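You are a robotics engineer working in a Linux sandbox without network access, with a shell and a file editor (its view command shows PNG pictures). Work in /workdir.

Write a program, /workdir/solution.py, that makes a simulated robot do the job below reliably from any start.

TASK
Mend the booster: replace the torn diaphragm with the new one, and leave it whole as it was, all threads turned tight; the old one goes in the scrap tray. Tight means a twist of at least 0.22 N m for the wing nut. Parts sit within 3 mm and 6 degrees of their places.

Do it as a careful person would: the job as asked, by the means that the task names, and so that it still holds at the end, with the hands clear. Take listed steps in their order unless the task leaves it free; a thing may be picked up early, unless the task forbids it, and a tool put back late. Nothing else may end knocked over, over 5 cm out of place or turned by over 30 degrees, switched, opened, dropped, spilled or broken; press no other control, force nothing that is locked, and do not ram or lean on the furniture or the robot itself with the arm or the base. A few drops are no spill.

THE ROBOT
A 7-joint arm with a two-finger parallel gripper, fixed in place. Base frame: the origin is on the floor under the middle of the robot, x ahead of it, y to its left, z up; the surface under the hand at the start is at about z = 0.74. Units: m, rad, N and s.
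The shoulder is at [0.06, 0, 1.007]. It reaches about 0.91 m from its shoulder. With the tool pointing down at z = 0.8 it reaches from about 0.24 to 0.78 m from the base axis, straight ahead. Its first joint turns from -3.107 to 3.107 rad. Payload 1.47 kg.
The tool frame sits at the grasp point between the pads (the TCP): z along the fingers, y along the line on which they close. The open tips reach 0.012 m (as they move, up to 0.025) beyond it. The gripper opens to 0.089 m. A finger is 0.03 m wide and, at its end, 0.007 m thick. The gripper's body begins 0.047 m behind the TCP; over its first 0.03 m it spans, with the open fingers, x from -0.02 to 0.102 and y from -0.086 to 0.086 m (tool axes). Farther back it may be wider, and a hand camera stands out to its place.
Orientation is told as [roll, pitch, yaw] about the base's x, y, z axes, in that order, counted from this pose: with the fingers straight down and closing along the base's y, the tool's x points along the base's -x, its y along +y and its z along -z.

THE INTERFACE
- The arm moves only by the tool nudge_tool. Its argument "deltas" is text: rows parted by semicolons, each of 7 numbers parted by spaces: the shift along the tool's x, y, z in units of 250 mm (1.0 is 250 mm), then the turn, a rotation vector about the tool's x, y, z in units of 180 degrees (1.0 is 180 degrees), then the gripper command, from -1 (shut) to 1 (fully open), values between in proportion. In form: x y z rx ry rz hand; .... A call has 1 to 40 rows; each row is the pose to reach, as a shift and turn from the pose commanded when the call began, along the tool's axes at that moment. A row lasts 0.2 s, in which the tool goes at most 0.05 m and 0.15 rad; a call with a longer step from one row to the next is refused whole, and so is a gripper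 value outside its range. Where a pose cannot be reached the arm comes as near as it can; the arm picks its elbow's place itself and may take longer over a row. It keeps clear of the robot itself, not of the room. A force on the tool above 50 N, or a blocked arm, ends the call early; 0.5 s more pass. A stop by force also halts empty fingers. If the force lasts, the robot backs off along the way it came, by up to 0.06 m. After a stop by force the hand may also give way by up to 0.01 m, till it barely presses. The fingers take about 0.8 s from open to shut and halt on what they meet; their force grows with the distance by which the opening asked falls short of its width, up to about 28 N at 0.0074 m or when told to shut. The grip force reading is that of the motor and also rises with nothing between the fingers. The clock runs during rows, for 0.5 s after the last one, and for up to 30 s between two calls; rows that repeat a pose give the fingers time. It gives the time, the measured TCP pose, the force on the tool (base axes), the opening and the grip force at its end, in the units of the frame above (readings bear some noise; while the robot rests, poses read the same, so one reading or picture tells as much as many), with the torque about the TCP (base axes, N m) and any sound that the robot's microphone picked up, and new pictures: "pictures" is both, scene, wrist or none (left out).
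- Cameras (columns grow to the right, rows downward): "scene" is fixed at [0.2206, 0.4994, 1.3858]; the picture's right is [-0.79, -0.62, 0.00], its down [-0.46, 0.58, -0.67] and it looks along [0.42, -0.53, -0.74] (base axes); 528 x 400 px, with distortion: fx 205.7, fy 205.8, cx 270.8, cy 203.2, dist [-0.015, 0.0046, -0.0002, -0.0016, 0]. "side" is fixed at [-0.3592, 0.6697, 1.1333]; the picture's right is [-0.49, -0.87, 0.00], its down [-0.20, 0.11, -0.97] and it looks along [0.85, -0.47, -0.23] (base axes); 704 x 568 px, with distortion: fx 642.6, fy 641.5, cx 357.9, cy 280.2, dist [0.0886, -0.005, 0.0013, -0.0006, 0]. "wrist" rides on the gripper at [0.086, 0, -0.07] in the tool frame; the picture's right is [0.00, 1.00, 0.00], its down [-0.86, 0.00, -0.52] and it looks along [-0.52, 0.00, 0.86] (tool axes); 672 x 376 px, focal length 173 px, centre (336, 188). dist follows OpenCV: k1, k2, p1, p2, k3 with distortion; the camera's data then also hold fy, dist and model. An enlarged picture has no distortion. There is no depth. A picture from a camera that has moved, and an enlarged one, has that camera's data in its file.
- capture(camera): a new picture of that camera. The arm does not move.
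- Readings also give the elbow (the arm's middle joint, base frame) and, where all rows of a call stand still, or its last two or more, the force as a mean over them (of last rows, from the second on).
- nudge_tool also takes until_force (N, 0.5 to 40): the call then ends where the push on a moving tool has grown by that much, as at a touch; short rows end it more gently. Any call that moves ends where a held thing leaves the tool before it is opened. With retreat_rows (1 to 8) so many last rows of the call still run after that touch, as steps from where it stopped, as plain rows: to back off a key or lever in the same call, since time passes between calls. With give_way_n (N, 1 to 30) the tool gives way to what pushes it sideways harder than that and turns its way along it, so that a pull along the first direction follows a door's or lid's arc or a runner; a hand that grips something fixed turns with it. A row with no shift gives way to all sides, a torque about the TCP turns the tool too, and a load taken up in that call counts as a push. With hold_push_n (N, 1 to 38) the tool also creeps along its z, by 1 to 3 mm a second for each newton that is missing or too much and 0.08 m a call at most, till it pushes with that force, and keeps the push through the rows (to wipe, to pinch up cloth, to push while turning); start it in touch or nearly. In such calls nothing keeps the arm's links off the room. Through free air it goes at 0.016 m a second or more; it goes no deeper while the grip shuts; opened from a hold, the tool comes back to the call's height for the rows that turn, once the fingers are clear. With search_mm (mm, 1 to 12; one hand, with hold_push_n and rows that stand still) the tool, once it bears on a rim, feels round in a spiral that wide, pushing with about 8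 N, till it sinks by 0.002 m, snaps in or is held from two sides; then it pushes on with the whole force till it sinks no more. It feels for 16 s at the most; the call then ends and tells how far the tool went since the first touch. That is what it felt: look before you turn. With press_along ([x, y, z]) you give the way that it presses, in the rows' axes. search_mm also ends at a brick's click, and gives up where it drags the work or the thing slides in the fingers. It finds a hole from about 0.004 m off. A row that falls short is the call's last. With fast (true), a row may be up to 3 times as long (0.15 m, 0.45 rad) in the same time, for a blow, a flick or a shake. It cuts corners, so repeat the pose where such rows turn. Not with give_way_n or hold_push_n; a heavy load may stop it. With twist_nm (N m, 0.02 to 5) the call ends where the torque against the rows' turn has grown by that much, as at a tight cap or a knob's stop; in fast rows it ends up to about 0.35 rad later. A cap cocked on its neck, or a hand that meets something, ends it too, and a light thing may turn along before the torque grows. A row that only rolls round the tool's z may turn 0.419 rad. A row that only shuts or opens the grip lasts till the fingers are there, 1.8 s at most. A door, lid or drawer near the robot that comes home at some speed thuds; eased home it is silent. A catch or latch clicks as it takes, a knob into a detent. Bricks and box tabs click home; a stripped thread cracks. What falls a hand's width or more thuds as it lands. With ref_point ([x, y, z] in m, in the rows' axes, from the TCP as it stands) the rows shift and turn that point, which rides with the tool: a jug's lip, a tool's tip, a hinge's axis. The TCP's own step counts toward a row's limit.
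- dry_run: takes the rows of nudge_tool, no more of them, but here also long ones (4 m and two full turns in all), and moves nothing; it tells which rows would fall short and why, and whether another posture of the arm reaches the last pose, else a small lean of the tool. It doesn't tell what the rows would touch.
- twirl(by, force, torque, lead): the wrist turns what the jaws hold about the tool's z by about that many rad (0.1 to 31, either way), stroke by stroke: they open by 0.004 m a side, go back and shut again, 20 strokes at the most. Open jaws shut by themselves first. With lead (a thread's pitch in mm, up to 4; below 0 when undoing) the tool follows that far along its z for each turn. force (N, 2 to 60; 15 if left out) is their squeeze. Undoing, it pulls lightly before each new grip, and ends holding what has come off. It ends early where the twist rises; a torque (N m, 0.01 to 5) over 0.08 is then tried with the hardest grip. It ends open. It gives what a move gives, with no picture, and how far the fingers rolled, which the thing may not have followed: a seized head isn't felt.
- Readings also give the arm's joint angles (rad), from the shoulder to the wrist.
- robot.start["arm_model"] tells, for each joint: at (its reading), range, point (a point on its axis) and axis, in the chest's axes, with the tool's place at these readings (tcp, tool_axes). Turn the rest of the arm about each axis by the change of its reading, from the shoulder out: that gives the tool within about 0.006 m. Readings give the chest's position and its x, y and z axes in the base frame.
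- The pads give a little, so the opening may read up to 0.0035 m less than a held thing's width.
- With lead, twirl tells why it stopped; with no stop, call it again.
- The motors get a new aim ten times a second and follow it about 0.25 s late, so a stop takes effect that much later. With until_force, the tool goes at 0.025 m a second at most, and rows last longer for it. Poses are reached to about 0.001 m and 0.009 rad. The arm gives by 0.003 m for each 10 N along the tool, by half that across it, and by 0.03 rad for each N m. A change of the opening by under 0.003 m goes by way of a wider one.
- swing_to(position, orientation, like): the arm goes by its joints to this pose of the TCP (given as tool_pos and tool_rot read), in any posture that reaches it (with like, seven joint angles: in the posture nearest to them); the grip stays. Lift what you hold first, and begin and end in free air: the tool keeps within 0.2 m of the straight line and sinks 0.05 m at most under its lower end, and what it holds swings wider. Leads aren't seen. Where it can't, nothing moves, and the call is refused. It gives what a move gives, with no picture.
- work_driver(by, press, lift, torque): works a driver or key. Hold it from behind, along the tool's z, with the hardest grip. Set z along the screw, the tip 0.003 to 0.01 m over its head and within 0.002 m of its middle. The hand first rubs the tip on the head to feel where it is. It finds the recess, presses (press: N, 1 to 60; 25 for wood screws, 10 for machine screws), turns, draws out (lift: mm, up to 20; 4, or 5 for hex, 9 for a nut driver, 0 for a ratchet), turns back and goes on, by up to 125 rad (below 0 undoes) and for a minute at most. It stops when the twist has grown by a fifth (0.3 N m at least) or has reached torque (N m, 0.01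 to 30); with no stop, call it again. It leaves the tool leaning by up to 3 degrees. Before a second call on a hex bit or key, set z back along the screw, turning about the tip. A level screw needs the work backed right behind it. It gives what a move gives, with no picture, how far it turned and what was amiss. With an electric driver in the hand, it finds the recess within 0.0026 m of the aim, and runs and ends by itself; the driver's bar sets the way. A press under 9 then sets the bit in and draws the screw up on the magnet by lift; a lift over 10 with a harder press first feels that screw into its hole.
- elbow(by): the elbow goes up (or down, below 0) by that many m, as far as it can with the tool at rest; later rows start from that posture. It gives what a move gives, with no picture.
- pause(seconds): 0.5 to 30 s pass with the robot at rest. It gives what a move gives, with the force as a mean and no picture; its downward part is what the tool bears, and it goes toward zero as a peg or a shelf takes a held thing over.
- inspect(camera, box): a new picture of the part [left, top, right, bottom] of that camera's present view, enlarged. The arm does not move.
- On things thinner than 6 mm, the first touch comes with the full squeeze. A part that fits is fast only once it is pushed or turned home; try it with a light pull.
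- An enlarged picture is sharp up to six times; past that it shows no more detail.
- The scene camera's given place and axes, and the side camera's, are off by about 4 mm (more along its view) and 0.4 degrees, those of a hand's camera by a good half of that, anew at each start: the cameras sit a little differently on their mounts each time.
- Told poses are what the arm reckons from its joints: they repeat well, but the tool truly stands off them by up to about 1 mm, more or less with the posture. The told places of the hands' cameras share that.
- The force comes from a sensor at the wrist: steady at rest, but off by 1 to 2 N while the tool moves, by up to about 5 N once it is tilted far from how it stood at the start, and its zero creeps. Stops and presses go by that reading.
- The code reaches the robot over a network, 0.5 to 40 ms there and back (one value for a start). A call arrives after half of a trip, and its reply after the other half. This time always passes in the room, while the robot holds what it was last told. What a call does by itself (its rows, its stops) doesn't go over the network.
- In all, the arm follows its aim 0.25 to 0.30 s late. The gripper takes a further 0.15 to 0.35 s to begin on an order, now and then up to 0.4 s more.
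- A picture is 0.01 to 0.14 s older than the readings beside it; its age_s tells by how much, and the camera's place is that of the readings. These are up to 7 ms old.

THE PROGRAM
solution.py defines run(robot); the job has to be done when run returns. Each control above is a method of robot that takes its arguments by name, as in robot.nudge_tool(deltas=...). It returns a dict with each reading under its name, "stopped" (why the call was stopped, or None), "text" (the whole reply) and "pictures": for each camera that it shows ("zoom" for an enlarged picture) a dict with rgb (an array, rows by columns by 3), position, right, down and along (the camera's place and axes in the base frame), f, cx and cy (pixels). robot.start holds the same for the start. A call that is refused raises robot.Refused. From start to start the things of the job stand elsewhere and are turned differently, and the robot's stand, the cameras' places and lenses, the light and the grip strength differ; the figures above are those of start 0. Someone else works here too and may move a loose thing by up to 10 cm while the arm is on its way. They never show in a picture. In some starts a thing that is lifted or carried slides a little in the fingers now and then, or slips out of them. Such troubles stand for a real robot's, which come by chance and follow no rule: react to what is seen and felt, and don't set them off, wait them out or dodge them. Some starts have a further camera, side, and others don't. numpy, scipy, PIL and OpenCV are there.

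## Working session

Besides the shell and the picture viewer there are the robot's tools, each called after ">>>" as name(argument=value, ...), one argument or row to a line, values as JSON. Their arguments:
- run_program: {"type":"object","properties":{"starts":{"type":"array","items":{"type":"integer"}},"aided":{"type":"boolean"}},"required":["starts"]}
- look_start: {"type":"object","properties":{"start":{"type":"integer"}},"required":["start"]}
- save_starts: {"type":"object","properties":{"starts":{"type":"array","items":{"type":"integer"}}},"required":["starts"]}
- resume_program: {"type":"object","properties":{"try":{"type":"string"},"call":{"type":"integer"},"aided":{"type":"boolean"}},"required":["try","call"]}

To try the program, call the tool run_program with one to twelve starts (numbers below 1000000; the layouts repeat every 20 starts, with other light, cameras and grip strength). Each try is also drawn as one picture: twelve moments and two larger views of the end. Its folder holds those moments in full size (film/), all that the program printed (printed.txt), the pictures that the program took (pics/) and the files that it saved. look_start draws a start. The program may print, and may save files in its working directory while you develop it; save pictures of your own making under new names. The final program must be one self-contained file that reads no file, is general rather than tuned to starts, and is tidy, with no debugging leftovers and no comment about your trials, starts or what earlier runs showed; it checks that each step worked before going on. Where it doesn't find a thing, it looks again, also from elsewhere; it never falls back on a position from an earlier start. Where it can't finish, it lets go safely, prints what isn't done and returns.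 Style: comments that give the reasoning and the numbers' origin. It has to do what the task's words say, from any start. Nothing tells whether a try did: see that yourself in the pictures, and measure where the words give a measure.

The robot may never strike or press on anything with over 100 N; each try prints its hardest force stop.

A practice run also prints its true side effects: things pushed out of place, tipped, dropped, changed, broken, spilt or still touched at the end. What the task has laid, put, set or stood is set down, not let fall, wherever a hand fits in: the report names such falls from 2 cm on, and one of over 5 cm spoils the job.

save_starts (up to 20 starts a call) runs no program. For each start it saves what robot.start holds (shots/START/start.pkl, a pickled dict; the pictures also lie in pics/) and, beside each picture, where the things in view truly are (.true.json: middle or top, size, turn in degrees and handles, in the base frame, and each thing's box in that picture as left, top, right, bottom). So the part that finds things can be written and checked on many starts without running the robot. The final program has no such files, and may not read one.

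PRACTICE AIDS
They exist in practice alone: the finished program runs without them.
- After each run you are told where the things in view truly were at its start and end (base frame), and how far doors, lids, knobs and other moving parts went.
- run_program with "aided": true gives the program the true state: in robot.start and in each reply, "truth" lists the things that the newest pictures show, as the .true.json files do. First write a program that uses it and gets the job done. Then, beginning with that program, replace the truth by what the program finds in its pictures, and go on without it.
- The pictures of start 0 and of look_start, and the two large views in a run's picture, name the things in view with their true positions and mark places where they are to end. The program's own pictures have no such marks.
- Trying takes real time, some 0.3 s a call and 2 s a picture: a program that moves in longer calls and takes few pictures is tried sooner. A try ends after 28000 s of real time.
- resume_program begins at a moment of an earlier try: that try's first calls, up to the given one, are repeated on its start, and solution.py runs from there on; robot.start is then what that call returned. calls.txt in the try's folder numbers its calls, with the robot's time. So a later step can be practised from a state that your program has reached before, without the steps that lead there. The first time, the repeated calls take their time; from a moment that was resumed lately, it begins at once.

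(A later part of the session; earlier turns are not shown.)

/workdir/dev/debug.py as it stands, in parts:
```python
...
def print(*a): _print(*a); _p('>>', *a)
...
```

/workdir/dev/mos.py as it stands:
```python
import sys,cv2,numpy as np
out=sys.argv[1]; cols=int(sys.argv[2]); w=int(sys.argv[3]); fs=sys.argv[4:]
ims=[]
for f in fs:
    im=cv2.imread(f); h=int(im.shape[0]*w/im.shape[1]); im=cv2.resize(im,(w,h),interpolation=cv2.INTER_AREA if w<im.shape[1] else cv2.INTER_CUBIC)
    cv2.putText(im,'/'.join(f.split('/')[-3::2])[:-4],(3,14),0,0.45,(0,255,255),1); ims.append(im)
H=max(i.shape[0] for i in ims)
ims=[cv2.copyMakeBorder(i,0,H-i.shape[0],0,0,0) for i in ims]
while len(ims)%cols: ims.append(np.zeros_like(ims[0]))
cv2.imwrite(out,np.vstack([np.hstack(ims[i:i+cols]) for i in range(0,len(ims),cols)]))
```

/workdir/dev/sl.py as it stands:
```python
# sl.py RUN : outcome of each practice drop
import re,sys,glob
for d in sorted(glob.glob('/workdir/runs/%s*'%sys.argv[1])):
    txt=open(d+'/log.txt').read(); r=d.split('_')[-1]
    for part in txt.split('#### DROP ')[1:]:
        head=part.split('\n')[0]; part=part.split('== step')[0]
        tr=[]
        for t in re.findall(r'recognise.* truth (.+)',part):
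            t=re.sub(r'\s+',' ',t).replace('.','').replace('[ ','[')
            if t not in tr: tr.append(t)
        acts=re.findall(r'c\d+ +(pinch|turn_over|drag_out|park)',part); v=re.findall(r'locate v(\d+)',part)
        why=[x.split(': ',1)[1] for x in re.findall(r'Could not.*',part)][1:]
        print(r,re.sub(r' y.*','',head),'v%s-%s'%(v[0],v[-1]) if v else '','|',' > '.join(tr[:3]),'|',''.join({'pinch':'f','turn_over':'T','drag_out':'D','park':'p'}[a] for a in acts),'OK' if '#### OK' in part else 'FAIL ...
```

>>> run_program(
  starts=[8,9,11,12,15,16,17,18,19,0],
  aided=true,
)

```text
start 8: the program ran to its end; ended at 600 s after 180 calls; force stops 0; side effects: dp bar on the floor; picture: runs/030_start8/film.png
truly, at the start (base frame, m): diaphragm middle [0.452, 0.228, 0.749], turned -46.0 degrees; valve plate middle [0.541, 0.329, 0.837], turned -45.0 degrees; pump head middle [0.541, 0.329, 0.86], turned -45.0 degrees; clamp bar middle [0.541, 0.329, 0.881], turned -45.0 degrees; wing nut middle [0.515, 0.354, 0.897], turned -45.0 degrees; wing nut middle [0.566, 0.303, 0.897], turned -45.0 degrees; torn diaphragm middle [0.541, 0.329, 0.821], turned -45.0 degrees; scrap top [0.718, 0.166, 0.744], turned -45.0 degrees
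truly, at the end (base frame, m): diaphragm middle [0.453, 0.228, 0.749], turned -47.0 degrees; valve plate middle [0.541, 0.329, 0.837], turned -45.0 degrees; pump head middle [0.541, 0.329, 0.86], turned -45.0 degrees; clamp bar middle [0.273, 0.084, 0.032], turned 30.0 degrees; wing nut middle [0.429, 0.3, 0.751], turned -45.0 degrees; wing nut middle [0.457, 0.412, 0.751], turned 135.0 degrees; torn diaphragm middle [0.541, 0.329, 0.821], turned -45.0 degrees; scrap top [0.718, 0.166, 0.744], turned -45.0 degrees; scrap tray middle [0.718, 0.166, 0.752], turned -45.0 degrees; red plug middle [0.79, -0.09, 0.746], turned 45.0 degrees; black plug middle [0.846, -0.047, 0.746], turned 45.0 degrees; leaflet middle [0.817, 0.484, 0.873], turned -29.0 degrees; brown plug middle [0.928, -0.079, 0.746], turned 45.0 degrees; yellow plug middle [0.885, -0.136, 0.746], turned 45.0 degrees; blue plug middle [0.829, -0.178, 0.746], turned 45.0 degrees
Could not take off the clamp bar: practice drop
Could not take off the clamp bar: the clamp bar is nowhere to be seen
Could not take off the clamp bar: given up
Not done: take off the clamp bar; take off the pump head; take off the valve plate; put the torn diaphragm in the tray; put on the new diaphragm; put on the valve plate; put on the pump head; put on the clamp bar
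cpu 228

start 9: the program ran to its end; ended at 743 s after 210 calls; force stops 0; side effects: none; picture: runs/030_start9/film.png
truly, at the start (base frame, m): diaphragm middle [0.346, 0.274, 0.749], turned 4.0 degrees; valve plate middle [0.435, 0.364, 0.837], turned -45.0 degrees; pump head middle [0.435, 0.364, 0.86], turned -45.0 degrees; clamp bar middle [0.435, 0.364, 0.881], turned -45.0 degrees; wing nut middle [0.409, 0.39, 0.897], turned -45.0 degrees; wing nut middle [0.46, 0.339, 0.897], turned -45.0 degrees; torn diaphragm middle [0.435, 0.364, 0.821], turned -45.0 degrees; scrap top [0.612, 0.202, 0.744], turned -45.0 degrees
truly, at the end (base frame, m): 
Could not take off the clamp bar: practice drop
Could not take off the clamp bar: the fingers missed the clamp bar
Could not take off the clamp bar: out of time
Not done: take off the clamp bar; take off the pump head; take off the valve plate; put the torn diaphragm in the tray; put on the new diaphragm; put on the valve plate; put on the pump head; put on the clamp bar
cpu 323

start 11: the program ran to its end; ended at 698 s after 303 calls; force stops 0; side effects: dp torn was dropped, not set down; picture: runs/030_start11/film.png
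truly, at the start (base frame, m): diaphragm middle [0.243, 0.331, 0.749], turned -17.0 degrees; valve plate middle [0.364, 0.364, 0.837], turned -45.0 degrees; pump head middle [0.364, 0.364, 0.86], turned -45.0 degrees; clamp bar middle [0.364, 0.364, 0.881], turned -45.0 degrees; wing nut middle [0.339, 0.39, 0.897], turned -45.0 degrees; wing nut middle [0.39, 0.339, 0.897], turned -45.0 degrees; torn diaphragm middle [0.364, 0.364, 0.821], turned -45.0 degrees; scrap top [0.541, 0.202, 0.744], turned -45.0 degrees
truly, at the end (base frame, m): 
Could not take off the clamp bar: practice drop
Could not take off the pump head: practice drop
Could not take off the valve plate: practice drop
Could not put the torn diaphragm in the tray: practice drop
Could not put the torn diaphragm in the tray: the fingers met something beside the torn diaphragm
Could not put the torn diaphragm in the tray: the hand has no room to take the torn diaphragm
Could not put the torn diaphragm in the tray: the hand has no room to take the torn diaphragm
Could not put the torn diaphragm in the tray: the hand has no room to take the torn diaphragm
Could not put the torn diaphragm in the tray: given up
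Not done: put the torn diaphragm in the tray; put on the new diaphragm; put on the valve plate; put on the pump head; put on the clamp bar
cpu 153

start 12: the program ran to its end; ended at 935 s after 418 calls; force stops 0; side effects: none; picture: runs/030_start12/film.png
truly, at the start (base frame, m): diaphragm middle [0.405, 0.365, 0.749], turned -54.0 degrees; valve plate middle [0.541, 0.4, 0.837], turned -45.0 degrees; pump head middle [0.541, 0.4, 0.86], turned -45.0 degrees; clamp bar middle [0.541, 0.4, 0.881], turned -45.0 degrees; wing nut middle [0.515, 0.425, 0.897], turned -45.0 degrees; wing nut middle [0.566, 0.374, 0.897], turned -45.0 degrees; torn diaphragm middle [0.541, 0.4, 0.821], turned -45.0 degrees; scrap top [0.718, 0.237, 0.744], turned -45.0 degrees
truly, at the end (base frame, m): diaphragm middle [0.54, 0.399, 0.821], turned -45.0 degrees; valve plate middle [0.541, 0.4, 0.837], turned -45.0 degrees; pump head middle [0.541, 0.4, 0.86], turned -45.0 degrees; clamp bar middle [0.541, 0.4, 0.881], turned -45.0 degrees; wing nut middle [0.518, 0.281, 0.751], turned 137.0 degrees; wing nut middle [0.456, 0.485, 0.751], turned 135.0 degrees; torn diaphragm middle [0.716, 0.238, 0.753], turned 0.0 degrees; scrap top [0.718, 0.237, 0.744], turned -45.0 degrees; leaflet middle [0.746, 0.596, 0.873], turned -35.0 degrees; scrap tray middle [0.718, 0.237, 0.752], turned -45.0 degrees
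Could not take off the clamp bar: practice drop
Could not take off the pump head: practice drop
Could not put on the new diaphragm: practice drop
Could not put on the valve plate: practice drop
Could not put on the pump head: practice drop
The booster is mended.
cpu 246

start 15: the program ran to its end; ended at 1105 s after 513 calls; force stops 0; side effects: dp bar was dropped, not set down; dp diaphragm was dropped, not set down; dp head was dropped, not set down; picture: runs/030_start15/film.png
truly, at the start (base frame, m): diaphragm middle [0.575, 0.428, 0.749], turned 105.0 degrees; valve plate middle [0.435, 0.435, 0.837], turned -45.0 degrees; pump head middle [0.435, 0.435, 0.86], turned -45.0 degrees; clamp bar middle [0.435, 0.435, 0.881], turned -45.0 degrees; wing nut middle [0.409, 0.46, 0.897], turned -45.0 degrees; wing nut middle [0.46, 0.41, 0.897], turned -45.0 degrees; torn diaphragm middle [0.435, 0.435, 0.821], turned -45.0 degrees; scrap top [0.612, 0.272, 0.744], turned -45.0 degrees
truly, at the end (base frame, m): diaphragm middle [0.435, 0.435, 0.821], turned -45.0 degrees; valve plate middle [0.435, 0.435, 0.837], turned -45.0 degrees; pump head middle [0.435, 0.435, 0.86], turned -45.0 degrees; clamp bar middle [0.435, 0.435, 0.881], turned -45.0 degrees; wing nut middle [0.317, 0.371, 0.751], turned 56.0 degrees; wing nut middle [0.405, 0.323, 0.751], turned -45.0 degrees; torn diaphragm middle [0.613, 0.271, 0.753], turned 180.0 degrees; scrap top [0.612, 0.272, 0.744], turned -45.0 degrees; leaflet middle [0.582, 0.689, 0.873], turned -46.0 degrees; scrap tray middle [0.612, 0.272, 0.752], turned -45.0 degrees
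Could not take off the first wing nut: practice drop
Could not take off the clamp bar: practice drop
Could not take off the valve plate: practice drop
Could not put on the new diaphragm: practice drop
Could not put on the valve plate: practice drop
Could not put on the pump head: practice drop
Could not put on the clamp bar: practice drop
The booster is mended.
cpu 268

start 16: the program ran to its end; ended at 735 s after 258 calls; force stops 0; side effects: dp head on the floor; picture: runs/030_start16/film.png
truly, at the start (base frame, m): diaphragm middle [0.578, 0.42, 0.749], turned -88.0 degrees; valve plate middle [0.615, 0.2, 0.837], turned -90.0 degrees; pump head middle [0.615, 0.2, 0.86], turned -90.0 degrees; clamp bar middle [0.615, 0.2, 0.881], turned -90.0 degrees; wing nut middle [0.615, 0.236, 0.897], turned -90.0 degrees; wing nut middle [0.615, 0.164, 0.897], turned -90.0 degrees; torn diaphragm middle [0.615, 0.2, 0.821], turned -90.0 degrees; scrap top [0.625, -0.04, 0.744], turned -90.0 degrees
truly, at the end (base frame, m): diaphragm middle [0.578, 0.42, 0.749], turned -88.0 degrees; valve plate middle [0.616, 0.199, 0.837], turned -90.0 degrees; pump head middle [-0.174, 1.052, 0.016], turned 170.0 degrees; clamp bar middle [0.656, 0.36, 0.745], turned 90.0 degrees; wing nut middle [0.508, 0.353, 0.747], turned 57.0 degrees; wing nut middle [0.515, 0.141, 0.751], turned 89.0 degrees; torn diaphragm middle [0.615, 0.2, 0.821], turned -90.0 degrees; scrap top [0.625, -0.04, 0.744], turned -90.0 degrees; scrap tray middle [0.625, -0.04, 0.752], turned -90.0 degrees; red plug middle [0.495, -0.272, 0.746], turned 0.0 degrees; black plug middle [0.565, -0.282, 0.746], turned 0.0 degrees; blue plug middle [0.46, -0.362, 0.746], turned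 0.0 degrees; yellow plug middle [0.53, -0.372, 0.746], turned 0.0 degrees; brown plug middle [0.6, -0.362, 0.746], turned 0.0 degrees
Could not take off the second wing nut: practice drop
Could not take off the clamp bar: practice drop
Could not take off the pump head: practice drop
Could not take off the pump head: the pump head is nowhere to be seen
Could not take off the pump head: given up
Not done: take off the pump head; take off the valve plate; put the torn diaphragm in the tray; put on the new diaphragm; put on the valve plate; put on the pump head; put on the clamp bar
cpu 277

start 17: the program ran to its end; ended at 1023 s after 365 calls; force stops 0; side effects: dp torn was dropped, not set down; picture: runs/030_start17/film.png
truly, at the start (base frame, m): diaphragm middle [0.588, 0.432, 0.749], turned 153.0 degrees; valve plate middle [0.465, 0.35, 0.837], turned -90.0 degrees; pump head middle [0.465, 0.35, 0.86], turned -90.0 degrees; clamp bar middle [0.465, 0.35, 0.881], turned -90.0 degrees; wing nut middle [0.465, 0.386, 0.897], turned -90.0 degrees; wing nut middle [0.465, 0.314, 0.897], turned -90.0 degrees; torn diaphragm middle [0.465, 0.35, 0.821], turned -90.0 degrees; scrap top [0.475, 0.11, 0.744], turned -90.0 degrees
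truly, at the end (base frame, m): diaphragm middle [0.629, 0.459, 0.749], turned 145.0 degrees; valve plate middle [0.324, 0.21, 0.747], turned -90.0 degrees; pump head middle [0.365, 0.51, 0.756], turned -90.0 degrees; clamp bar middle [0.466, 0.512, 0.745], turned -90.0 degrees; wing nut middle [0.363, 0.415, 0.751], turned -90.0 degrees; wing nut middle [0.366, 0.291, 0.751], turned -90.0 degrees; torn diaphragm middle [0.567, 0.426, 0.749], turned 14.0 degrees; scrap top [0.475, 0.11, 0.744], turned -90.0 degrees; scrap tray middle [0.475, 0.11, 0.752], turned -90.0 degrees; red plug middle [0.345, -0.122, 0.746], turned 0.0 degrees; black plug middle [0.415, -0.132, 0.746], turned 0.0 degrees; leaflet middle [0.782, 0.407, 0.873], turned -86.0 degrees; brown plug middle [0.45, -0.212, 0.746], turned 0.0 degrees; yellow plug middle [0.38, -0.222, 0.746], turned 0.0 degrees; blue plug middle [0.31, -0.212, 0.746], turned 0.0 degrees
Could not take off the clamp bar: practice drop
Could not take off the clamp bar: the fingers met something beside the clamp bar
Could not take off the clamp bar: the fingers met something beside the clamp bar
Could not take off the pump head: practice drop
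Could not take off the valve plate: practice drop
Could not put the torn diaphragm in the tray: practice drop
Could not put the torn diaphragm in the tray: out of time
Not done: put the torn diaphragm in the tray; put on the new diaphragm; put on the valve plate; put on the pump head; put on the clamp bar
cpu 398

start 18: the program ran to its end; ended at 913 s after 467 calls; force stops 0; side effects: dp diaphragm was dropped, not set down; dp bar was dropped, not set down; picture: runs/030_start18/film.png
truly, at the start (base frame, m): diaphragm middle [0.54, 0.318, 0.749], turned -77.0 degrees; valve plate middle [0.435, 0.364, 0.837], turned -45.0 degrees; pump head middle [0.435, 0.364, 0.86], turned -45.0 degrees; clamp bar middle [0.435, 0.364, 0.881], turned -45.0 degrees; wing nut middle [0.409, 0.39, 0.897], turned -45.0 degrees; wing nut middle [0.46, 0.339, 0.897], turned -45.0 degrees; torn diaphragm middle [0.435, 0.364, 0.821], turned -45.0 degrees; scrap top [0.612, 0.202, 0.744], turned -45.0 degrees
truly, at the end (base frame, m): diaphragm middle [0.435, 0.364, 0.821], turned 75.0 degrees; valve plate middle [0.435, 0.365, 0.837], turned -45.0 degrees; pump head middle [0.435, 0.365, 0.86], turned -45.0 degrees; clamp bar middle [0.435, 0.365, 0.881], turned 135.0 degrees; wing nut middle [0.321, 0.352, 0.751], turned 159.0 degrees; wing nut middle [0.407, 0.251, 0.751], turned -37.0 degrees; torn diaphragm middle [0.613, 0.202, 0.753], turned -121.0 degrees; scrap top [0.613, 0.201, 0.744], turned -45.0 degrees; scrap tray middle [0.613, 0.201, 0.752], turned -45.0 degrees; leaflet middle [0.718, 0.505, 0.873], turned -50.0 degrees
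Could not take off the clamp bar: practice drop
Could not take off the clamp bar: the part slipped out of the fingers
Could not take off the clamp bar: the part slipped out of the fingers
Could not take off the pump head: practice drop
Could not take off the valve plate: practice drop
Could not put the torn diaphragm in the tray: practice drop
Could not put on the new diaphragm: practice drop
Could not put on the pump head: the part slipped out of the fingers
Could not put on the clamp bar: practice drop
The booster is mended.
cpu 147

start 19: the program ran to its end; ended at 1285 s after 496 calls; force stops 0; side effects: none; picture: runs/030_start19/film.png
truly, at the start (base frame, m): diaphragm middle [0.332, 0.4, 0.749], turned 12.0 degrees; valve plate middle [0.506, 0.364, 0.837], turned -45.0 degrees; pump head middle [0.506, 0.364, 0.86], turned -45.0 degrees; clamp bar middle [0.506, 0.364, 0.881], turned -45.0 degrees; wing nut middle [0.48, 0.39, 0.897], turned -45.0 degrees; wing nut middle [0.531, 0.339, 0.897], turned -45.0 degrees; torn diaphragm middle [0.506, 0.364, 0.821], turned -45.0 degrees; scrap top [0.598, 0.277, 0.744], turned 52.0 degrees
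truly, at the end (base frame, m): diaphragm middle [0.506, 0.364, 0.821], turned -165.0 degrees; valve plate middle [0.506, 0.365, 0.837], turned 135.0 degrees; pump head middle [0.506, 0.364, 0.86], turned -45.0 degrees; clamp bar middle [0.506, 0.364, 0.881], turned -45.0 degrees; wing nut middle [0.362, 0.341, 0.747], turned 110.0 degrees; wing nut middle [0.42, 0.448, 0.751], turned 135.0 degrees; torn diaphragm middle [0.598, 0.277, 0.753], turned 7.0 degrees; scrap top [0.598, 0.277, 0.744], turned 52.0 degrees; scrap tray middle [0.598, 0.277, 0.752], turned 52.0 degrees; leaflet middle [0.695, 0.577, 0.873], turned -37.0 degrees
Could not take off the clamp bar: practice drop
Could not take off the valve plate: practice drop
Could not put the torn diaphragm in the tray: practice drop
Could not put on the new diaphragm: practice drop
Could not put on the valve plate: practice drop
The booster is mended.
cpu 479

start 0: the program ran to its end; ended at 1017 s after 347 calls; force stops 0; side effects: dp torn was dropped, not set down; picture: runs/030_start0/film.png
truly, at the start (base frame, m): diaphragm middle [0.189, 0.36, 0.749], turned 89.0 degrees; valve plate middle [0.364, 0.364, 0.837], turned -45.0 degrees; pump head middle [0.364, 0.364, 0.86], turned -45.0 degrees; clamp bar middle [0.364, 0.364, 0.881], turned -45.0 degrees; wing nut middle [0.339, 0.39, 0.897], turned -45.0 degrees; wing nut middle [0.39, 0.339, 0.897], turned -45.0 degrees; torn diaphragm middle [0.364, 0.364, 0.821], turned -45.0 degrees; scrap top [0.541, 0.202, 0.744], turned -45.0 degrees
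truly, at the end (base frame, m): diaphragm middle [0.189, 0.36, 0.749], turned 89.0 degrees; valve plate middle [0.222, 0.534, 0.747], turned -45.0 degrees; pump head middle [0.393, 0.166, 0.756], turned 135.0 degrees; clamp bar middle [0.208, 0.435, 0.745], turned -45.0 degrees; wing nut middle [0.337, 0.25, 0.751], turned 135.0 degrees; wing nut middle [0.279, 0.449, 0.751], turned 135.0 degrees; torn diaphragm middle [0.415, 0.6, 0.749], turned 89.0 degrees; scrap top [0.541, 0.202, 0.744], turned -45.0 degrees; leaflet middle [0.613, 0.52, 0.873], turned -57.0 degrees; scrap tray middle [0.541, 0.202, 0.752], turned -45.0 degrees
Could not take off the clamp bar: practice drop
Could not put the torn diaphragm in the tray: practice drop
Could not put the torn diaphragm in the tray: the fingers missed the torn diaphragm
Could not put the torn diaphragm in the tray: out of time
Not done: put the torn diaphragm in the tray; put on the new diaphragm; put on the valve plate; put on the pump head; put on the clamp bar
cpu 406
```

```bash
cd /workdir && python3 dev/sl.py 030 | cut -c1-260
```

```text
start0 clamp bar from (-38.9 -15.0 209.9 v20-32 | [-29 -162 10] t90 | fTp OK 
start0 torn diaphragm from (31.5 1.7 214.6 v45-86 | [-129 204 9] t0 | f FAIL ['the fingers missed the torn diaphragm', 'out of time']
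start11 clamp bar from (-40.1 -14.6 209.5 v20-32 | [-8 -188 10] t90 | fTp OK 
start11 pump head from (-0.8 0.4 232.1 v36-39 |  | p OK 
start11 valve plate from (1.0 -0.3 207.2 v43-46 |  | p OK 
start11 torn diaphragm from (30.4 1.2 214.1 v49-57 | [1 0 81] t0 | ffDfDfD FAIL ['the fingers met something beside the torn diaphragm', 'the hand has no room to take the torn diaphragm', 'the hand has no room to take the torn diaphragm', 'the hand has no room 
start12 clamp bar from (0.3 0.2 210.7 v20-23 |  | p OK 
start12 pump head from (35.6 -34.9 231.1 v27-38 | [17 -109 16] t0 | p OK 
start12 new diaphragm from (0.6 -0.1 196.6 v53-71 | [-38 -100 9] t0 |  OK 
start12 valve plate from (-163.8 15.8 150.0 v74-81 |  |  OK 
start12 pump head from (-0.6 -0.1 215.1 v85-90 |  |  OK 
start15 first wing nut from (-42.9 -25.1 211.2 v11-30 | [-171 -173 7] t90 [35 0 157] t0 > [-9 -111 11] t0 [35 0 157] t0 > [-120 -20 11] t0 [35 0 157] t0 | fTpp OK 
start15 clamp bar from (-40.9 0.5 209.1 v38-44 | [-9 1 163] t0 | p OK 
start15 valve plate from (0.9 -0.1 206.9 v53-56 |  | p OK 
start15 new diaphragm from (95.7 85.7 209.7 v65-69 |  |  OK 
start15 valve plate from (139.2 -105.9 134.1 v72-78 |  |  OK 
start15 pump head from (-40.2 -24.8 231.2 v81-98 | [-80 -98 16] t180 > [-166 -142 16] t0 | fT OK 
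start15 clamp bar from (-120.3 -0.5 210.5 v101-107 | [-133 -24 5] t180 |  OK 
start16 second wing nut from (52.1 -66.3 210.3 v15-24 | [-60 -100 11] t0 [19 -69 11] t0 | fTp OK 
start16 clamp bar from (-40.6 10.1 209.7 v28-37 | [-131 13 5] t0 | p OK 
start16 pump head from (-34.8 -35.0 231.4 v41-57 | [-850 -792 -724] t180 |  FAIL ['the pump head is nowhere to be seen', 'given up']
start17 clamp bar from (-40.3 -0.6 210.2 v20-36 | [-70 191 5] t180 | pp OK ['the fingers met something beside the clamp bar', 'the fingers met something beside the clamp bar']
start17 pump head from (-0.6 -0.1 230.6 v40-43 |  | p OK 
start17 valve plate from (0.7 -0.4 207.1 v47-50 |  | p OK 
start17 torn diaphragm from (1.1 -0.6 214.2 v53-94 | [-76 103 9] t0 |  FAIL ['out of time']
start18 clamp bar from (-34.1 -0.0 209.8 v20-40 | [-59 -110 19] t133 | pppp OK ['the part slipped out of the fingers', 'the part slipped out of the fingers']
start18 pump head from (0.1 -0.5 232.9 v44-47 |  | p OK 
start18 valve plate from (-0.4 -0.8 208.1 v51-54 |  | p OK 
start18 torn diaphragm from (60.8 2.5 214.5 v57-65 | [-5 4 86] t13 |  OK 
start18 new diaphragm from (85.1 32.5 212.9 v68-75 | [129 12 9] t0 |  OK 
start18 clamp bar from (-34.5 -121.0 206.4 v92-98 |  |  OK 
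start19 clamp bar from (26.7 -80.3 209.5 v20-25 |  | fDp OK 
start19 valve plate from (44.3 -35.4 207.9 v34-51 | [42 -82 12] t3 | pp OK 
start19 torn diaphragm from (-0.1 -0.5 214.1 v54-73 | [47 -95 11] t7 |  OK 
start19 new diaphragm from (-129.0 -85.3 171.7 v76-81 | [-141 -73 9] t0 |  OK 
start19 valve plate from (59.9 -46.0 207.1 v84-107 | [-50 -99 15] t160 > [-47 -116 12] t169 | fDfT OK 
start8 clamp bar from (29.9 -25.4 208.8 v20-41 | [-18 -365 -707] t84 > [-18 -364 -707] t84 > [-18 -363 -707] t84 |  FAIL ['the clamp bar is nowhere to be seen', 'given up']
start9 clamp bar from (-12.6 -12.8 209.1 v20-49 | [82 -426 -689] t180 | f FAIL ['the fingers missed the clamp bar', 'out of time']
```

```bash
cd /workdir && for s in 11 17; do echo == $s; grep -A150 "#### DROP torn" runs/030_start$s/log.txt | cut -c1-200 | grep -v "locate" | head -45; done; grep -A40 "#### DROP torn" runs/030_start11/log.txt | grep locate | cut -c1-160
```

```text
== 11
 592.2 c272     #### DROP torn diaphragm from (30.4 1.2 214.1 y-22.6 t0.2)
 592.2 c272 >> Could not put the torn diaphragm in the tray: practice drop
 592.2 c272 let_go 
 594.8 c274 scrap torn diaphragm
 594.8 c274   find torn diaphragm
 598.0 c276     recognise torn diaphragm (30.8 1.0 0.0 y45.0 t0.0)   ->  (30.8 1.0 0.0 y45.0 t0.0) mid[31.  1.  9.] q0.00 truth [ 1.  0. 81.] t0
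 607.0 c280     recognise torn diaphragm (-0.0 -0.0 78.5 y0.0 t0.0)   ->  (-6.4 1.4 95.6 y-12.2 t179.6) mid[-6.  1. 87.] q0.68 truth [ 1.  0. 81.] t0
 607.0 c280   pinch torn diaphragm
 619.3 c283     settle (3.2 4.6 131.3 y-161.3 t0.0) ->  (2.8 4.8 131.1 y-161.2 t0.2) F[-0.3  0.5  0. ] Tz0.01 w64.0 j7 1.36 el -0.01
 621.1 c284     glide 0.8409 -> False (3.8 5.1 112.0 y-161.4 t0.1) F[-1.2  0.   1.4] Tz-0.03 w64.0 j7 1.35 el -0.01
 621.1 c284 >> Could not put the torn diaphragm in the tray: the fingers met something beside the torn diaphragm
 621.1 c284 let_go 
 624.0 c286 scrap torn diaphragm
 624.0 c286   find torn diaphragm
 635.3 c291     recognise torn diaphragm (-6.3 1.4 77.5 y45.0 t0.0)   ->  (-6.2 1.6 96.0 y156.4 t179.7) mid[-6.  2. 87.] q0.68 truth [ 1.  0. 81.] t0
 635.3 c291   pinch torn diaphragm
 635.3 c291   drag_out torn diaphragm
 635.3 c291 >> Could not put the torn diaphragm in the tray: the hand has no room to take the torn diaphragm
 635.3 c291 let_go 
 649.9 c292 scrap torn diaphragm
 649.9 c292   find torn diaphragm
 658.2 c296     recognise torn diaphragm (-6.2 1.6 77.8 y45.0 t0.0)   ->  (-6.1 1.6 96.0 y138.7 t179.5) mid[-6.  2. 87.] q0.69 truth [ 1.  0. 81.] t0
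 658.2 c296   pinch torn diaphragm
 658.2 c296   drag_out torn diaphragm
 658.2 c296 >> Could not put the torn diaphragm in the tray: the hand has no room to take the torn diaphragm
 658.2 c296 let_go 
 673.5 c297 scrap torn diaphragm
 673.5 c297   find torn diaphragm
 682.0 c301     recognise torn diaphragm (-6.1 1.7 77.8 y45.0 t0.0)   ->  (-6.1 1.5 96.0 y-173.6 t179.8) mid[-6.  2. 87.] q0.69 truth [ 1.  0. 81.] t0
 682.0 c301   pinch torn diaphragm
 682.0 c301   drag_out torn diaphragm
 682.0 c301 >> Could not put the torn diaphragm in the tray: the hand has no room to take the torn diaphragm
 682.0 c301 let_go 
 697.0 c302 >> Could not put the torn diaphragm in the tray: given up
 697.0 c302 let_go 
 698.0 c303 >> Not done: put the torn diaphragm in the tray; put on the new diaphragm; put on the valve plate; put on the pump head; put on the clamp bar
 698.0 c303 >> cpu 153
== 17
 589.9 c280     #### DROP torn diaphragm from (1.1 -0.6 214.2 y-0.2 t0.2)
 589.9 c280 >> Could not put the torn diaphragm in the tray: practice drop
 589.9 c280 let_go 
 592.5 c282 scrap torn diaphragm
 592.5 c282   find torn diaphragm
 611.8 c288     recognise torn diaphragm (0.0 0.0 72.0 y89.8 t0.0)   ->  (-0.7 -7.5 98.1 y91.6 t170.6) mid[-1. -6. 89.] q0.35 truth [-76. 103.   9.] t0
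 635.6 c292     recognise torn diaphragm (0.0 0.0 78.5 y-0.0 t0.0)   ->  (-0.3 -6.3 95.0 y159.6 t169.9) mid[-1. -5. 86.] q0.34 truth [-76. 103.   9.] t0
 642.9 c294     recognise torn diaphragm (0.0 0.0 80.0 y-0.0 t0.0)   ->  (-7.8 0.1 80.2 y2.6 t0.8) mid[-8.  0. 89.] q0.00 truth [-76. 103.   9.] t0
 642.9 c295     recognise torn diaphragm (0.0 0.0 100.0 y-0.0 t0.0)   ->  (-5.8 -2.6 86.0 y3.7 t31.6) mid[-10.  -1.  94.] q0.00 truth [-76. 103.   9.] t0
 642.9 c296     recognise torn diaphragm (0.0 0.0 120.0 y-0.0 t0.0)   ->  (-10.5 6.1 105.8 y-9.3 t32.1) mid[-12.   1. 113.] q0.00 truth [-76. 103.   9.] t0
 674.8 c298     recognise torn diaphragm (0.0 0.0 140.0 y-0.0 t0.0)   ->  (2.3 -4.0 170.3 y4.1 t17.2) mid[  0.  -2. 179.] q0.00 truth [-76. 103.   9.] t0
 693.6 c300     recognise torn diaphragm (0.0 0.0 160.0 y-0.0 t0.0)   ->  (3.1 -3.3 185.4 y29.7 t19.3) mid[  1.  -1. 194.] q0.00 truth [-76. 103.   9.] t0
 733.5 c306     recognise torn diaphragm (-76.7 101.9 0.0 y104.0 t0.0)   ->  (-75.8 101.6 1.0 y104.2 t1.4) mid[-76. 102.  10.] q0.45 truth [-76. 103.   9.] t0
 743.2 c308     recognise torn diaphragm (93.3 5.1 0.0 y88.8 t0.0)   ->  (93.8 29.4 26.0 y91.6 t90.0) mid[94. 20. 26.] q0.00 truth [-76. 103.   9.] t0
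 748.3 c310     recognise torn diaphragm (120.9 4.0 0.0 y92.2 t0.0)   ->  (130.8 33.2 26.0 y-128.1 t90.0) mid[136.  40.  26.] q0.00 truth [-76. 103.   9.] t0
 775.9 c316     recognise torn diaphragm (-63.1 105.1 0.0 y44.3 t0.0)   ->  (-75.9 101.6 1.5 y-15.8 t1.6) mid[-76. 102.  11.] q0.44 truth [-76. 103.   9.] t0
 802.9 c322     recognise torn diaphragm (-42.5 -59.1 0.0 y90.0 t0.0)   ->  (-43.9 -50.2 28.0 y89.1 t88.7) mid[-44. -59.  28.] q0.44 truth [-76. 103.   9.] t0
 817.1 c326     recognise torn diaphragm (22.9 -63.9 0.0 y-90.5 t0.0)   ->  (7.3 -51.0 25.8 y89.7 t89.3) mid[  7. -60.  26.] q0.43 truth [-76. 103.   9.] t0
 598.0 c276         locate v49 OLD_DIAPHRAGM (30.8 1.0 0.0 y45.0 t0.0) q0.00 moved [0. 0. 0. 0. 0. 0.]
 598.0 c276         locate v49 OLD_DIAPHRAGM (30.8 1.0 0.0 y45.0 t0.0) q0.00 moved [0. 0. 0. 0. 0. 0.]
 598.0 c276         locate v49 OLD_DIAPHRAGM (30.8 1.0 18.0 y0.0 t180.0) q0.00 moved [0. 0. 0. 0. 0. 0.]
 598.0 c276         locate v49 OLD_DIAPHRAGM (30.8 1.0 18.0 y0.0 t180.0) q0.00 moved [0. 0. 0. 0. 0. 0.]
 598.0 c276         locate v49 OLD_DIAPHRAGM (36.2 7.5 26.0 y46.5 t90.0) q0.07 moved [-0.49  0.59  0.    0.    0.    1.45]
 598.0 c276         locate v49 OLD_DIAPHRAGM (36.1 7.7 26.0 y46.6 t90.0) q0.03 moved [0.04 0.12 0.   0.   0.   0.14]
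 602.0 c278         locate v50 OLD_DIAPHRAGM (-10.2 0.8 78.5 y73.9 t0.0) q0.33 moved [-10.19   0.83   0.     0.     0.    73.93]
 602.0 c278         locate v50 OLD_DIAPHRAGM (-10.3 0.9 78.5 y74.7 t0.0) q0.33 moved [0.04 0.08 0.   0.   0.   0.79]
 602.0 c278         locate v50 OLD_DIAPHRAGM (-6.6 1.4 96.5 y0.0 t180.0) q0.70 moved [ -6.63   1.4    0.     0.     0.   -27.41]
 602.0 c278         locate v50 OLD_DIAPHRAGM (-6.6 1.4 96.5 y-153.4 t180.0) q0.69 moved [ 0.   -0.    0.    0.    0.    0.61]
 602.0 c278         locate v50 OLD_DIAPHRAGM (-18.3 8.5 104.5 y177.6 t90.0) q0.40 moved [ -9.34   8.08   0.     0.     0.   177.58]
 602.0 c278         locate v50 OLD_DIAPHRAGM (-18.3 8.5 104.5 y177.6 t90.0) q0.39 moved [-0.01 -0.01  0.    0.    0.    0.02]
 607.0 c280         locate v51 OLD_DIAPHRAGM (-6.6 1.0 94.6 y-59.8 t179.0) q0.66 moved [ 0.46 -0.39 -1.92 -0.27 -0.92  0.54]
 607.0 c280         locate v51 OLD_DIAPHRAGM (-16.2 13.9 101.5 y165.7 t99.0) q0.28 moved [ 2.6  -3.37 -4.05  2.51 -9.24 -8.39]
 607.0 c280         locate v51 OLD_DIAPHRAGM (-5.5 -0.0 72.1 y87.8 t11.2) q0.48 moved [ 0.38 -4.83 -6.41 -3.82 10.53 13.02]
 630.2 c289         locate v52 OLD_DIAPHRAGM (-10.0 1.0 77.5 y52.8 t0.0) q0.16 moved [-2.93  2.35  0.    0.    0.    7.78]
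 630.2 c289         locate v52 OLD_DIAPHRAGM (-9.0 0.7 77.5 y-3.9 t0.0) q0.31 moved [  0.38  -0.97   0.     0.     0.   -56.69]
 630.2 c289         locate v52 OLD_DIAPHRAGM (-6.1 1.6 95.5 y0.0 t180.0) q0.70 moved [0.34 0.03 0.   0.   0.   0.89]
 630.2 c289         locate v52 OLD_DIAPHRAGM (-6.1 1.7 95.5 y0.0 t180.0) q0.70 moved [ 0.01 -0.01  0.    0.    0.    0.26]
 630.2 c289         locate v52 OLD_DIAPHRAGM (-21.1 -12.8 103.5 y-165.6 t90.0) q0.34 moved [-12.74  -4.2    0.     0.     0.   149.36]
 630.2 c289         locate v52 OLD_DIAPHRAGM (-21.0 -12.8 103.5 y-166.1 t90.0) q0.35 moved [-0.09  0.02  0.    0.    0.   -0.46]
 635.3 c291         locate v53 OLD_DIAPHRAGM (-6.1 1.6 96.3 y-3.7 t179.7) q0.70 moved [ 0.04 -0.03  0.78 -0.12 -0.27  0.78]
 635.3 c291         locate v53 OLD_DIAPHRAGM (-32.5 -6.8 101.3 y-167.0 t77.4) q0.25 moved [ 4.15 -7.    0.52  5.96 12.9   4.96]
 635.3 c291         locate v53 OLD_DIAPHRAGM (-5.2 -0.1 72.1 y-8.6 t11.2) q0.47 moved [  3.85  -0.49  -5.36 -10.52  -3.86  -4.67]
```

```bash
cd /workdir && export OMP_NUM_THREADS=1 && python3 dev/mos.py v/b.png 3 520 runs/030_start11/view050.jpg runs/030_start11/view051.jpg runs/030_start11/view053.jpg runs/030_start17/view053.jpg runs/030_start17/view054.jpg  runs/030_start17/view06[4-7].jpg; grep -A60 "#### DROP torn" runs/030_start17/log.txt | grep "locate v5[3-6]" | cut -c1-140;  grep "locate v6[4-7]" runs/030_start17/log.txt| cut -c1-140
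```

```text
 595.1 c285       locate v53 OLD_DIAPHRAGM (-3.6 -0.9 72.0 y48.0 t0.0) q0.09 moved [-3.58 -0.87  0.    0.    0.   48.02]
 595.1 c286         locate v54 OLD_DIAPHRAGM (-3.9 -1.0 72.0 y138.5 t0.0) q0.09 moved [-1.04  3.87  0.    0.    0.   48.64]
 595.1 c286         locate v54 OLD_DIAPHRAGM (-3.9 -1.0 72.0 y138.6 t0.0) q0.09 moved [0.02 0.02 0.   0.   0.   0.11]
 595.1 c286         locate v54 OLD_DIAPHRAGM (-5.0 -0.2 90.0 y0.0 t180.0) q0.36 moved [-0.24  5.01  0.    0.    0.    6.21]
 595.1 c286         locate v54 OLD_DIAPHRAGM (-5.0 -0.2 90.0 y0.0 t180.0) q0.36 moved [0.01 0.02 0.   0.   0.   0.81]
 595.1 c286         locate v54 OLD_DIAPHRAGM (-14.4 -10.9 98.0 y-177.6 t90.0) q0.32 moved [-10.53   5.42   0.     0.     0.    92.58]
 595.1 c286         locate v54 OLD_DIAPHRAGM (-14.4 -11.0 98.0 y-177.7 t90.0) q0.32 moved [-0.    0.09  0.    0.    0.   -0.1 ]
 595.1 c286         locate v54 OLD_DIAPHRAGM (-15.6 -0.2 101.3 y134.3 t134.8) q0.56 moved [ 15.94   8.25   6.42  44.61 -42.43  17.89]
 595.1 c286         locate v54 OLD_DIAPHRAGM (-8.1 -0.1 99.9 y-60.2 t173.2) q0.50 moved [  0.53   0.86   6.03  -6.72  -1.36 -22.38]
 611.8 c288         locate v55 OLD_DIAPHRAGM (-0.7 -7.3 97.6 y132.5 t170.5) q0.52 moved [-3.28 -5.5  -2.67 10.77 -5.43 -5.47]
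 611.8 c288         locate v55 OLD_DIAPHRAGM (-0.6 -7.0 96.5 y87.7 t170.9) q0.52 moved [-4.39 -3.5   6.74 -0.72 -9.07 11.85]
 611.8 c288         locate v55 OLD_DIAPHRAGM (-0.3 -6.3 78.2 y135.9 t4.7) q0.14 moved [-6.16  1.57  6.19 -4.1  -2.3  -2.67]
 619.0 c290         locate v56 OLD_DIAPHRAGM (-7.1 -0.1 78.5 y-44.5 t0.0) q0.13 moved [ -7.05  -0.15   0.     0.     0.   -44.52]
 619.0 c290         locate v56 OLD_DIAPHRAGM (-7.1 -0.1 78.5 y-44.9 t0.0) q0.13 moved [ 0.    0.    0.    0.    0.   -0.38]
 619.0 c290         locate v56 OLD_DIAPHRAGM (-8.1 0.4 96.5 y-104.0 t180.0) q0.35 moved [-8.1   0.44  0.    0.    0.   73.19]
 619.0 c290         locate v56 OLD_DIAPHRAGM (-8.2 0.4 96.5 y-90.0 t180.0) q0.34 moved [-0.03  0.05  0.    0.    0.   -0.01]
 619.0 c290         locate v56 OLD_DIAPHRAGM (-19.0 -14.9 104.5 y-164.6 t90.0) q0.29 moved [ -10.28  -12.49    0.     -0.     -0.   -164.63]
 619.0 c290         locate v56 OLD_DIAPHRAGM (-15.1 -7.1 104.5 y74.4 t90.0) q0.34 moved [   7.85    1.21    0.     -0.     -0.   -120.96]
 619.0 c290         locate v56 OLD_DIAPHRAGM (-32.0 1.3 94.6 y111.7 t97.0) q0.38 moved [  3.63   1.24  -7.35 -44.84  -3.82  -9.54]
 619.0 c290         locate v56 OLD_DIAPHRAGM (-4.5 -0.6 85.8 y-97.5 t157.2) q0.56 moved [ -1.18 -10.67 -13.3  -22.99  -1.88 -28.68]
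 715.9 c304         locate v64 OLD_DIAPHRAGM (-75.8 101.8 0.0 y104.3 t0.0) q0.61 moved [-0.26 -0.84  0.    0.    0.    0.27]
 715.9 c304         locate v64 OLD_DIAPHRAGM (-75.8 101.8 0.0 y104.2 t0.0) q0.61 moved [-0. -0.  0.  0.  0. -0.]
 715.9 c304         locate v64 OLD_DIAPHRAGM (-74.0 101.1 18.0 y180.0 t180.0) q0.38 moved [ -1.45  -2.42   0.     0.     0.   -20.54]
 715.9 c304         locate v64 OLD_DIAPHRAGM (-73.9 101.0 18.0 y116.6 t180.0) q0.37 moved [-0.03 -0.15  0.    0.    0.   -0.24]
 715.9 c304         locate v64 OLD_DIAPHRAGM (-82.0 109.7 26.0 y-170.9 t90.0) q0.33 moved [ 8.11 -5.7   0.    0.    0.   85.11]
 715.9 c304         locate v64 OLD_DIAPHRAGM (-82.0 109.7 26.0 y-170.8 t90.0) q0.32 moved [0.03 0.04 0.   0.   0.   0.1 ]
 715.9 c304         locate v64 OLD_DIAPHRAGM (-74.0 100.8 22.3 y-152.3 t176.0) q0.34 moved [ 0.36  1.22  0.32  3.56 -1.88  0.57]
 715.9 c304         locate v64 OLD_DIAPHRAGM (-75.7 101.7 1.2 y104.2 t1.9) q0.75 moved [-0.18 -0.11 -2.81 -1.66  0.83 -0.  ]
 733.5 c306         locate v65 OLD_DIAPHRAGM (-76.3 101.7 0.5 y104.1 t0.3) q0.78 moved [ 0.13  0.63 -0.63  1.34 -0.87 -0.13]
 733.5 c306         locate v65 OLD_DIAPHRAGM (-76.3 101.8 0.4 y104.1 t0.5) q0.78 moved [ 0.05  0.47  0.37 -0.37 -0.29 -0.12]
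 733.5 c306         locate v65 OLD_DIAPHRAGM (-76.6 101.2 24.4 y25.5 t178.2) q0.55 moved [ 0.29  2.44  6.44 -0.88 -1.6  -3.2 ]
 743.2 c308         locate v66 OLD_DIAPHRAGM (95.3 15.4 0.0 y115.2 t0.0) q0.05 moved [10.34 -1.81  0.    0.    0.   26.46]
 743.2 c308         locate v66 OLD_DIAPHRAGM (95.4 15.5 0.0 y114.5 t0.0) q0.05 moved [ 0.01 -0.1   0.    0.    0.   -0.78]
 743.2 c308         locate v66 OLD_DIAPHRAGM (93.3 5.1 18.0 y180.0 t180.0) q0.07 moved [-0.04 -0.06  0.    0.    0.    0.09]
 743.2 c308         locate v66 OLD_DIAPHRAGM (93.5 5.2 18.0 y0.0 t180.0) q0.07 moved [ 0.12 -0.11  0.    0.    0.    0.17]
 743.2 c308         locate v66 OLD_DIAPHRAGM (93.8 29.3 26.0 y91.5 t90.0) q0.12 moved [15.23 -0.46  0.    0.    0.    2.69]
 743.2 c308         locate v66 OLD_DIAPHRAGM (93.8 29.4 26.0 y91.6 t90.0) q0.12 moved [0.05 0.02 0.   0.   0.   0.09]
 748.3 c310         locate v67 OLD_DIAPHRAGM (120.8 4.0 0.0 y92.7 t0.0) q0.01 moved [-0.01  0.1   0.    0.    0.    0.57]
 748.3 c310         locate v67 OLD_DIAPHRAGM (120.6 4.0 0.0 y92.3 t0.0) q0.01 moved [-0.03  0.24  0.    0.    0.   -0.41]
 748.3 c310         locate v67 OLD_DIAPHRAGM (97.7 13.0 18.0 y-63.4 t180.0) q0.09 moved [  9.85  22.84   0.     0.     0.   -17.1 ]
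 748.3 c310         locate v67 OLD_DIAPHRAGM (94.7 13.5 18.0 y-26.6 t180.0) q0.12 moved [ -0.34   3.06   0.     0.     0.   -26.3 ]
 748.3 c310         locate v67 OLD_DIAPHRAGM (129.3 31.6 26.0 y86.8 t90.0) q0.11 moved [18.25 -8.59  0.    0.    0.   -5.34]
 748.3 c310         locate v67 OLD_DIAPHRAGM (130.8 33.2 26.0 y-128.1 t90.0) q0.14 moved [ 18.04  -6.54   0.     0.     0.   145.05]
```

View /workdir/v/b.png

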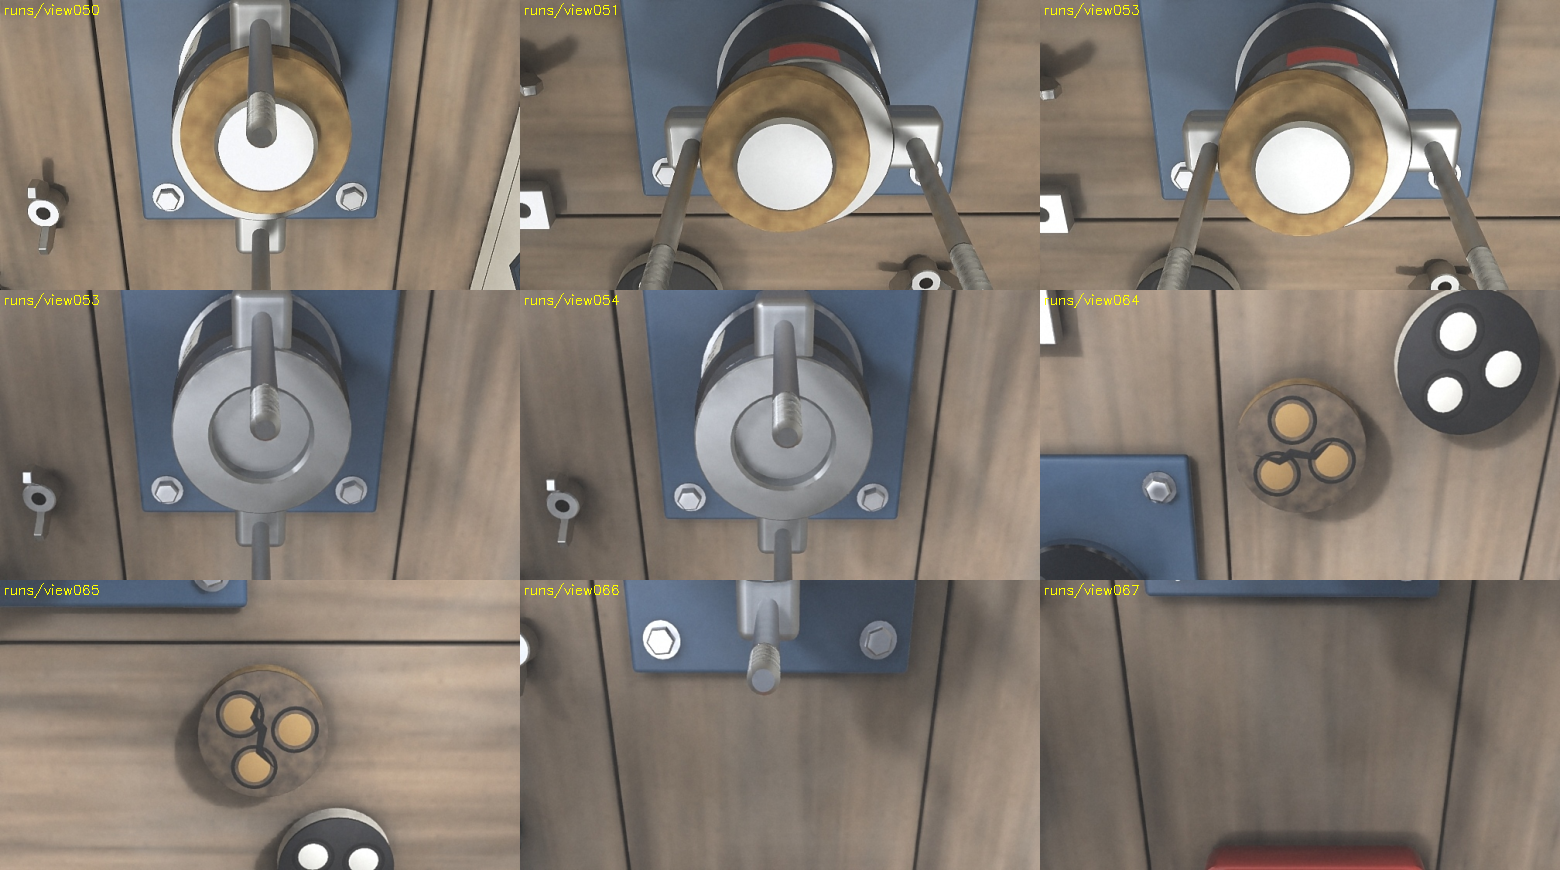

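```bash
cd /workdir && export OMP_NUM_THREADS=1 && python3 - <<'EOF'
import re,glob,numpy as np
rows=[]
for f in glob.glob('runs/*/log.txt'):
    for l in open(f):
        m=re.search(r'(touch_down|glide|feel_in) .*-> (True|False) \(([-\d.]+) ([-\d.]+) ([-\d.]+) y([-\d.]+) t([-\d.]+)\)',l)
        if not m: continue
        x,y,z,yaw,t=map(float,m.groups()[2:])
        if t>5 or z>113.5 or z<60: continue
        c,s=np.cos(np.radians(yaw)),np.sin(np.radians(yaw))
        for u in(-36,36):
            dx,dy=u-x,-y; hx,hy=c*dx+s*dy,-s*dx+c*dy
            if abs(hx)<34 and abs(hy)<60: rows.append((hx,hy,158.8-z,f.split('/')[1],m.group(1),m.group(2)))
rows.sort(key=lambda r:abs(r[0]))
for r in rows[:30]: print('%.1f %.1f h%.1f %s %s %s'%r)
EOF
```

```text
-28.9 15.1 h46.8 030_start11 glide False
29.6 1.6 h48.3 030_start18 glide True
-31.2 -6.3 h49.5 026_start4 glide True
32.3 -9.2 h55.6 018_start33 touch_down False
32.7 -9.0 h56.2 018_start33 touch_down True
33.7 -9.8 h54.6 024_start53 touch_down True
33.8 -9.6 h54.5 024_start53 touch_down False
33.8 1.6 h55.2 022_start27 touch_down True
33.8 -0.5 h54.7 018_start28 touch_down False
33.9 1.7 h55.1 022_start27 touch_down False
33.9 -0.0 h55.3 018_start28 touch_down True
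```

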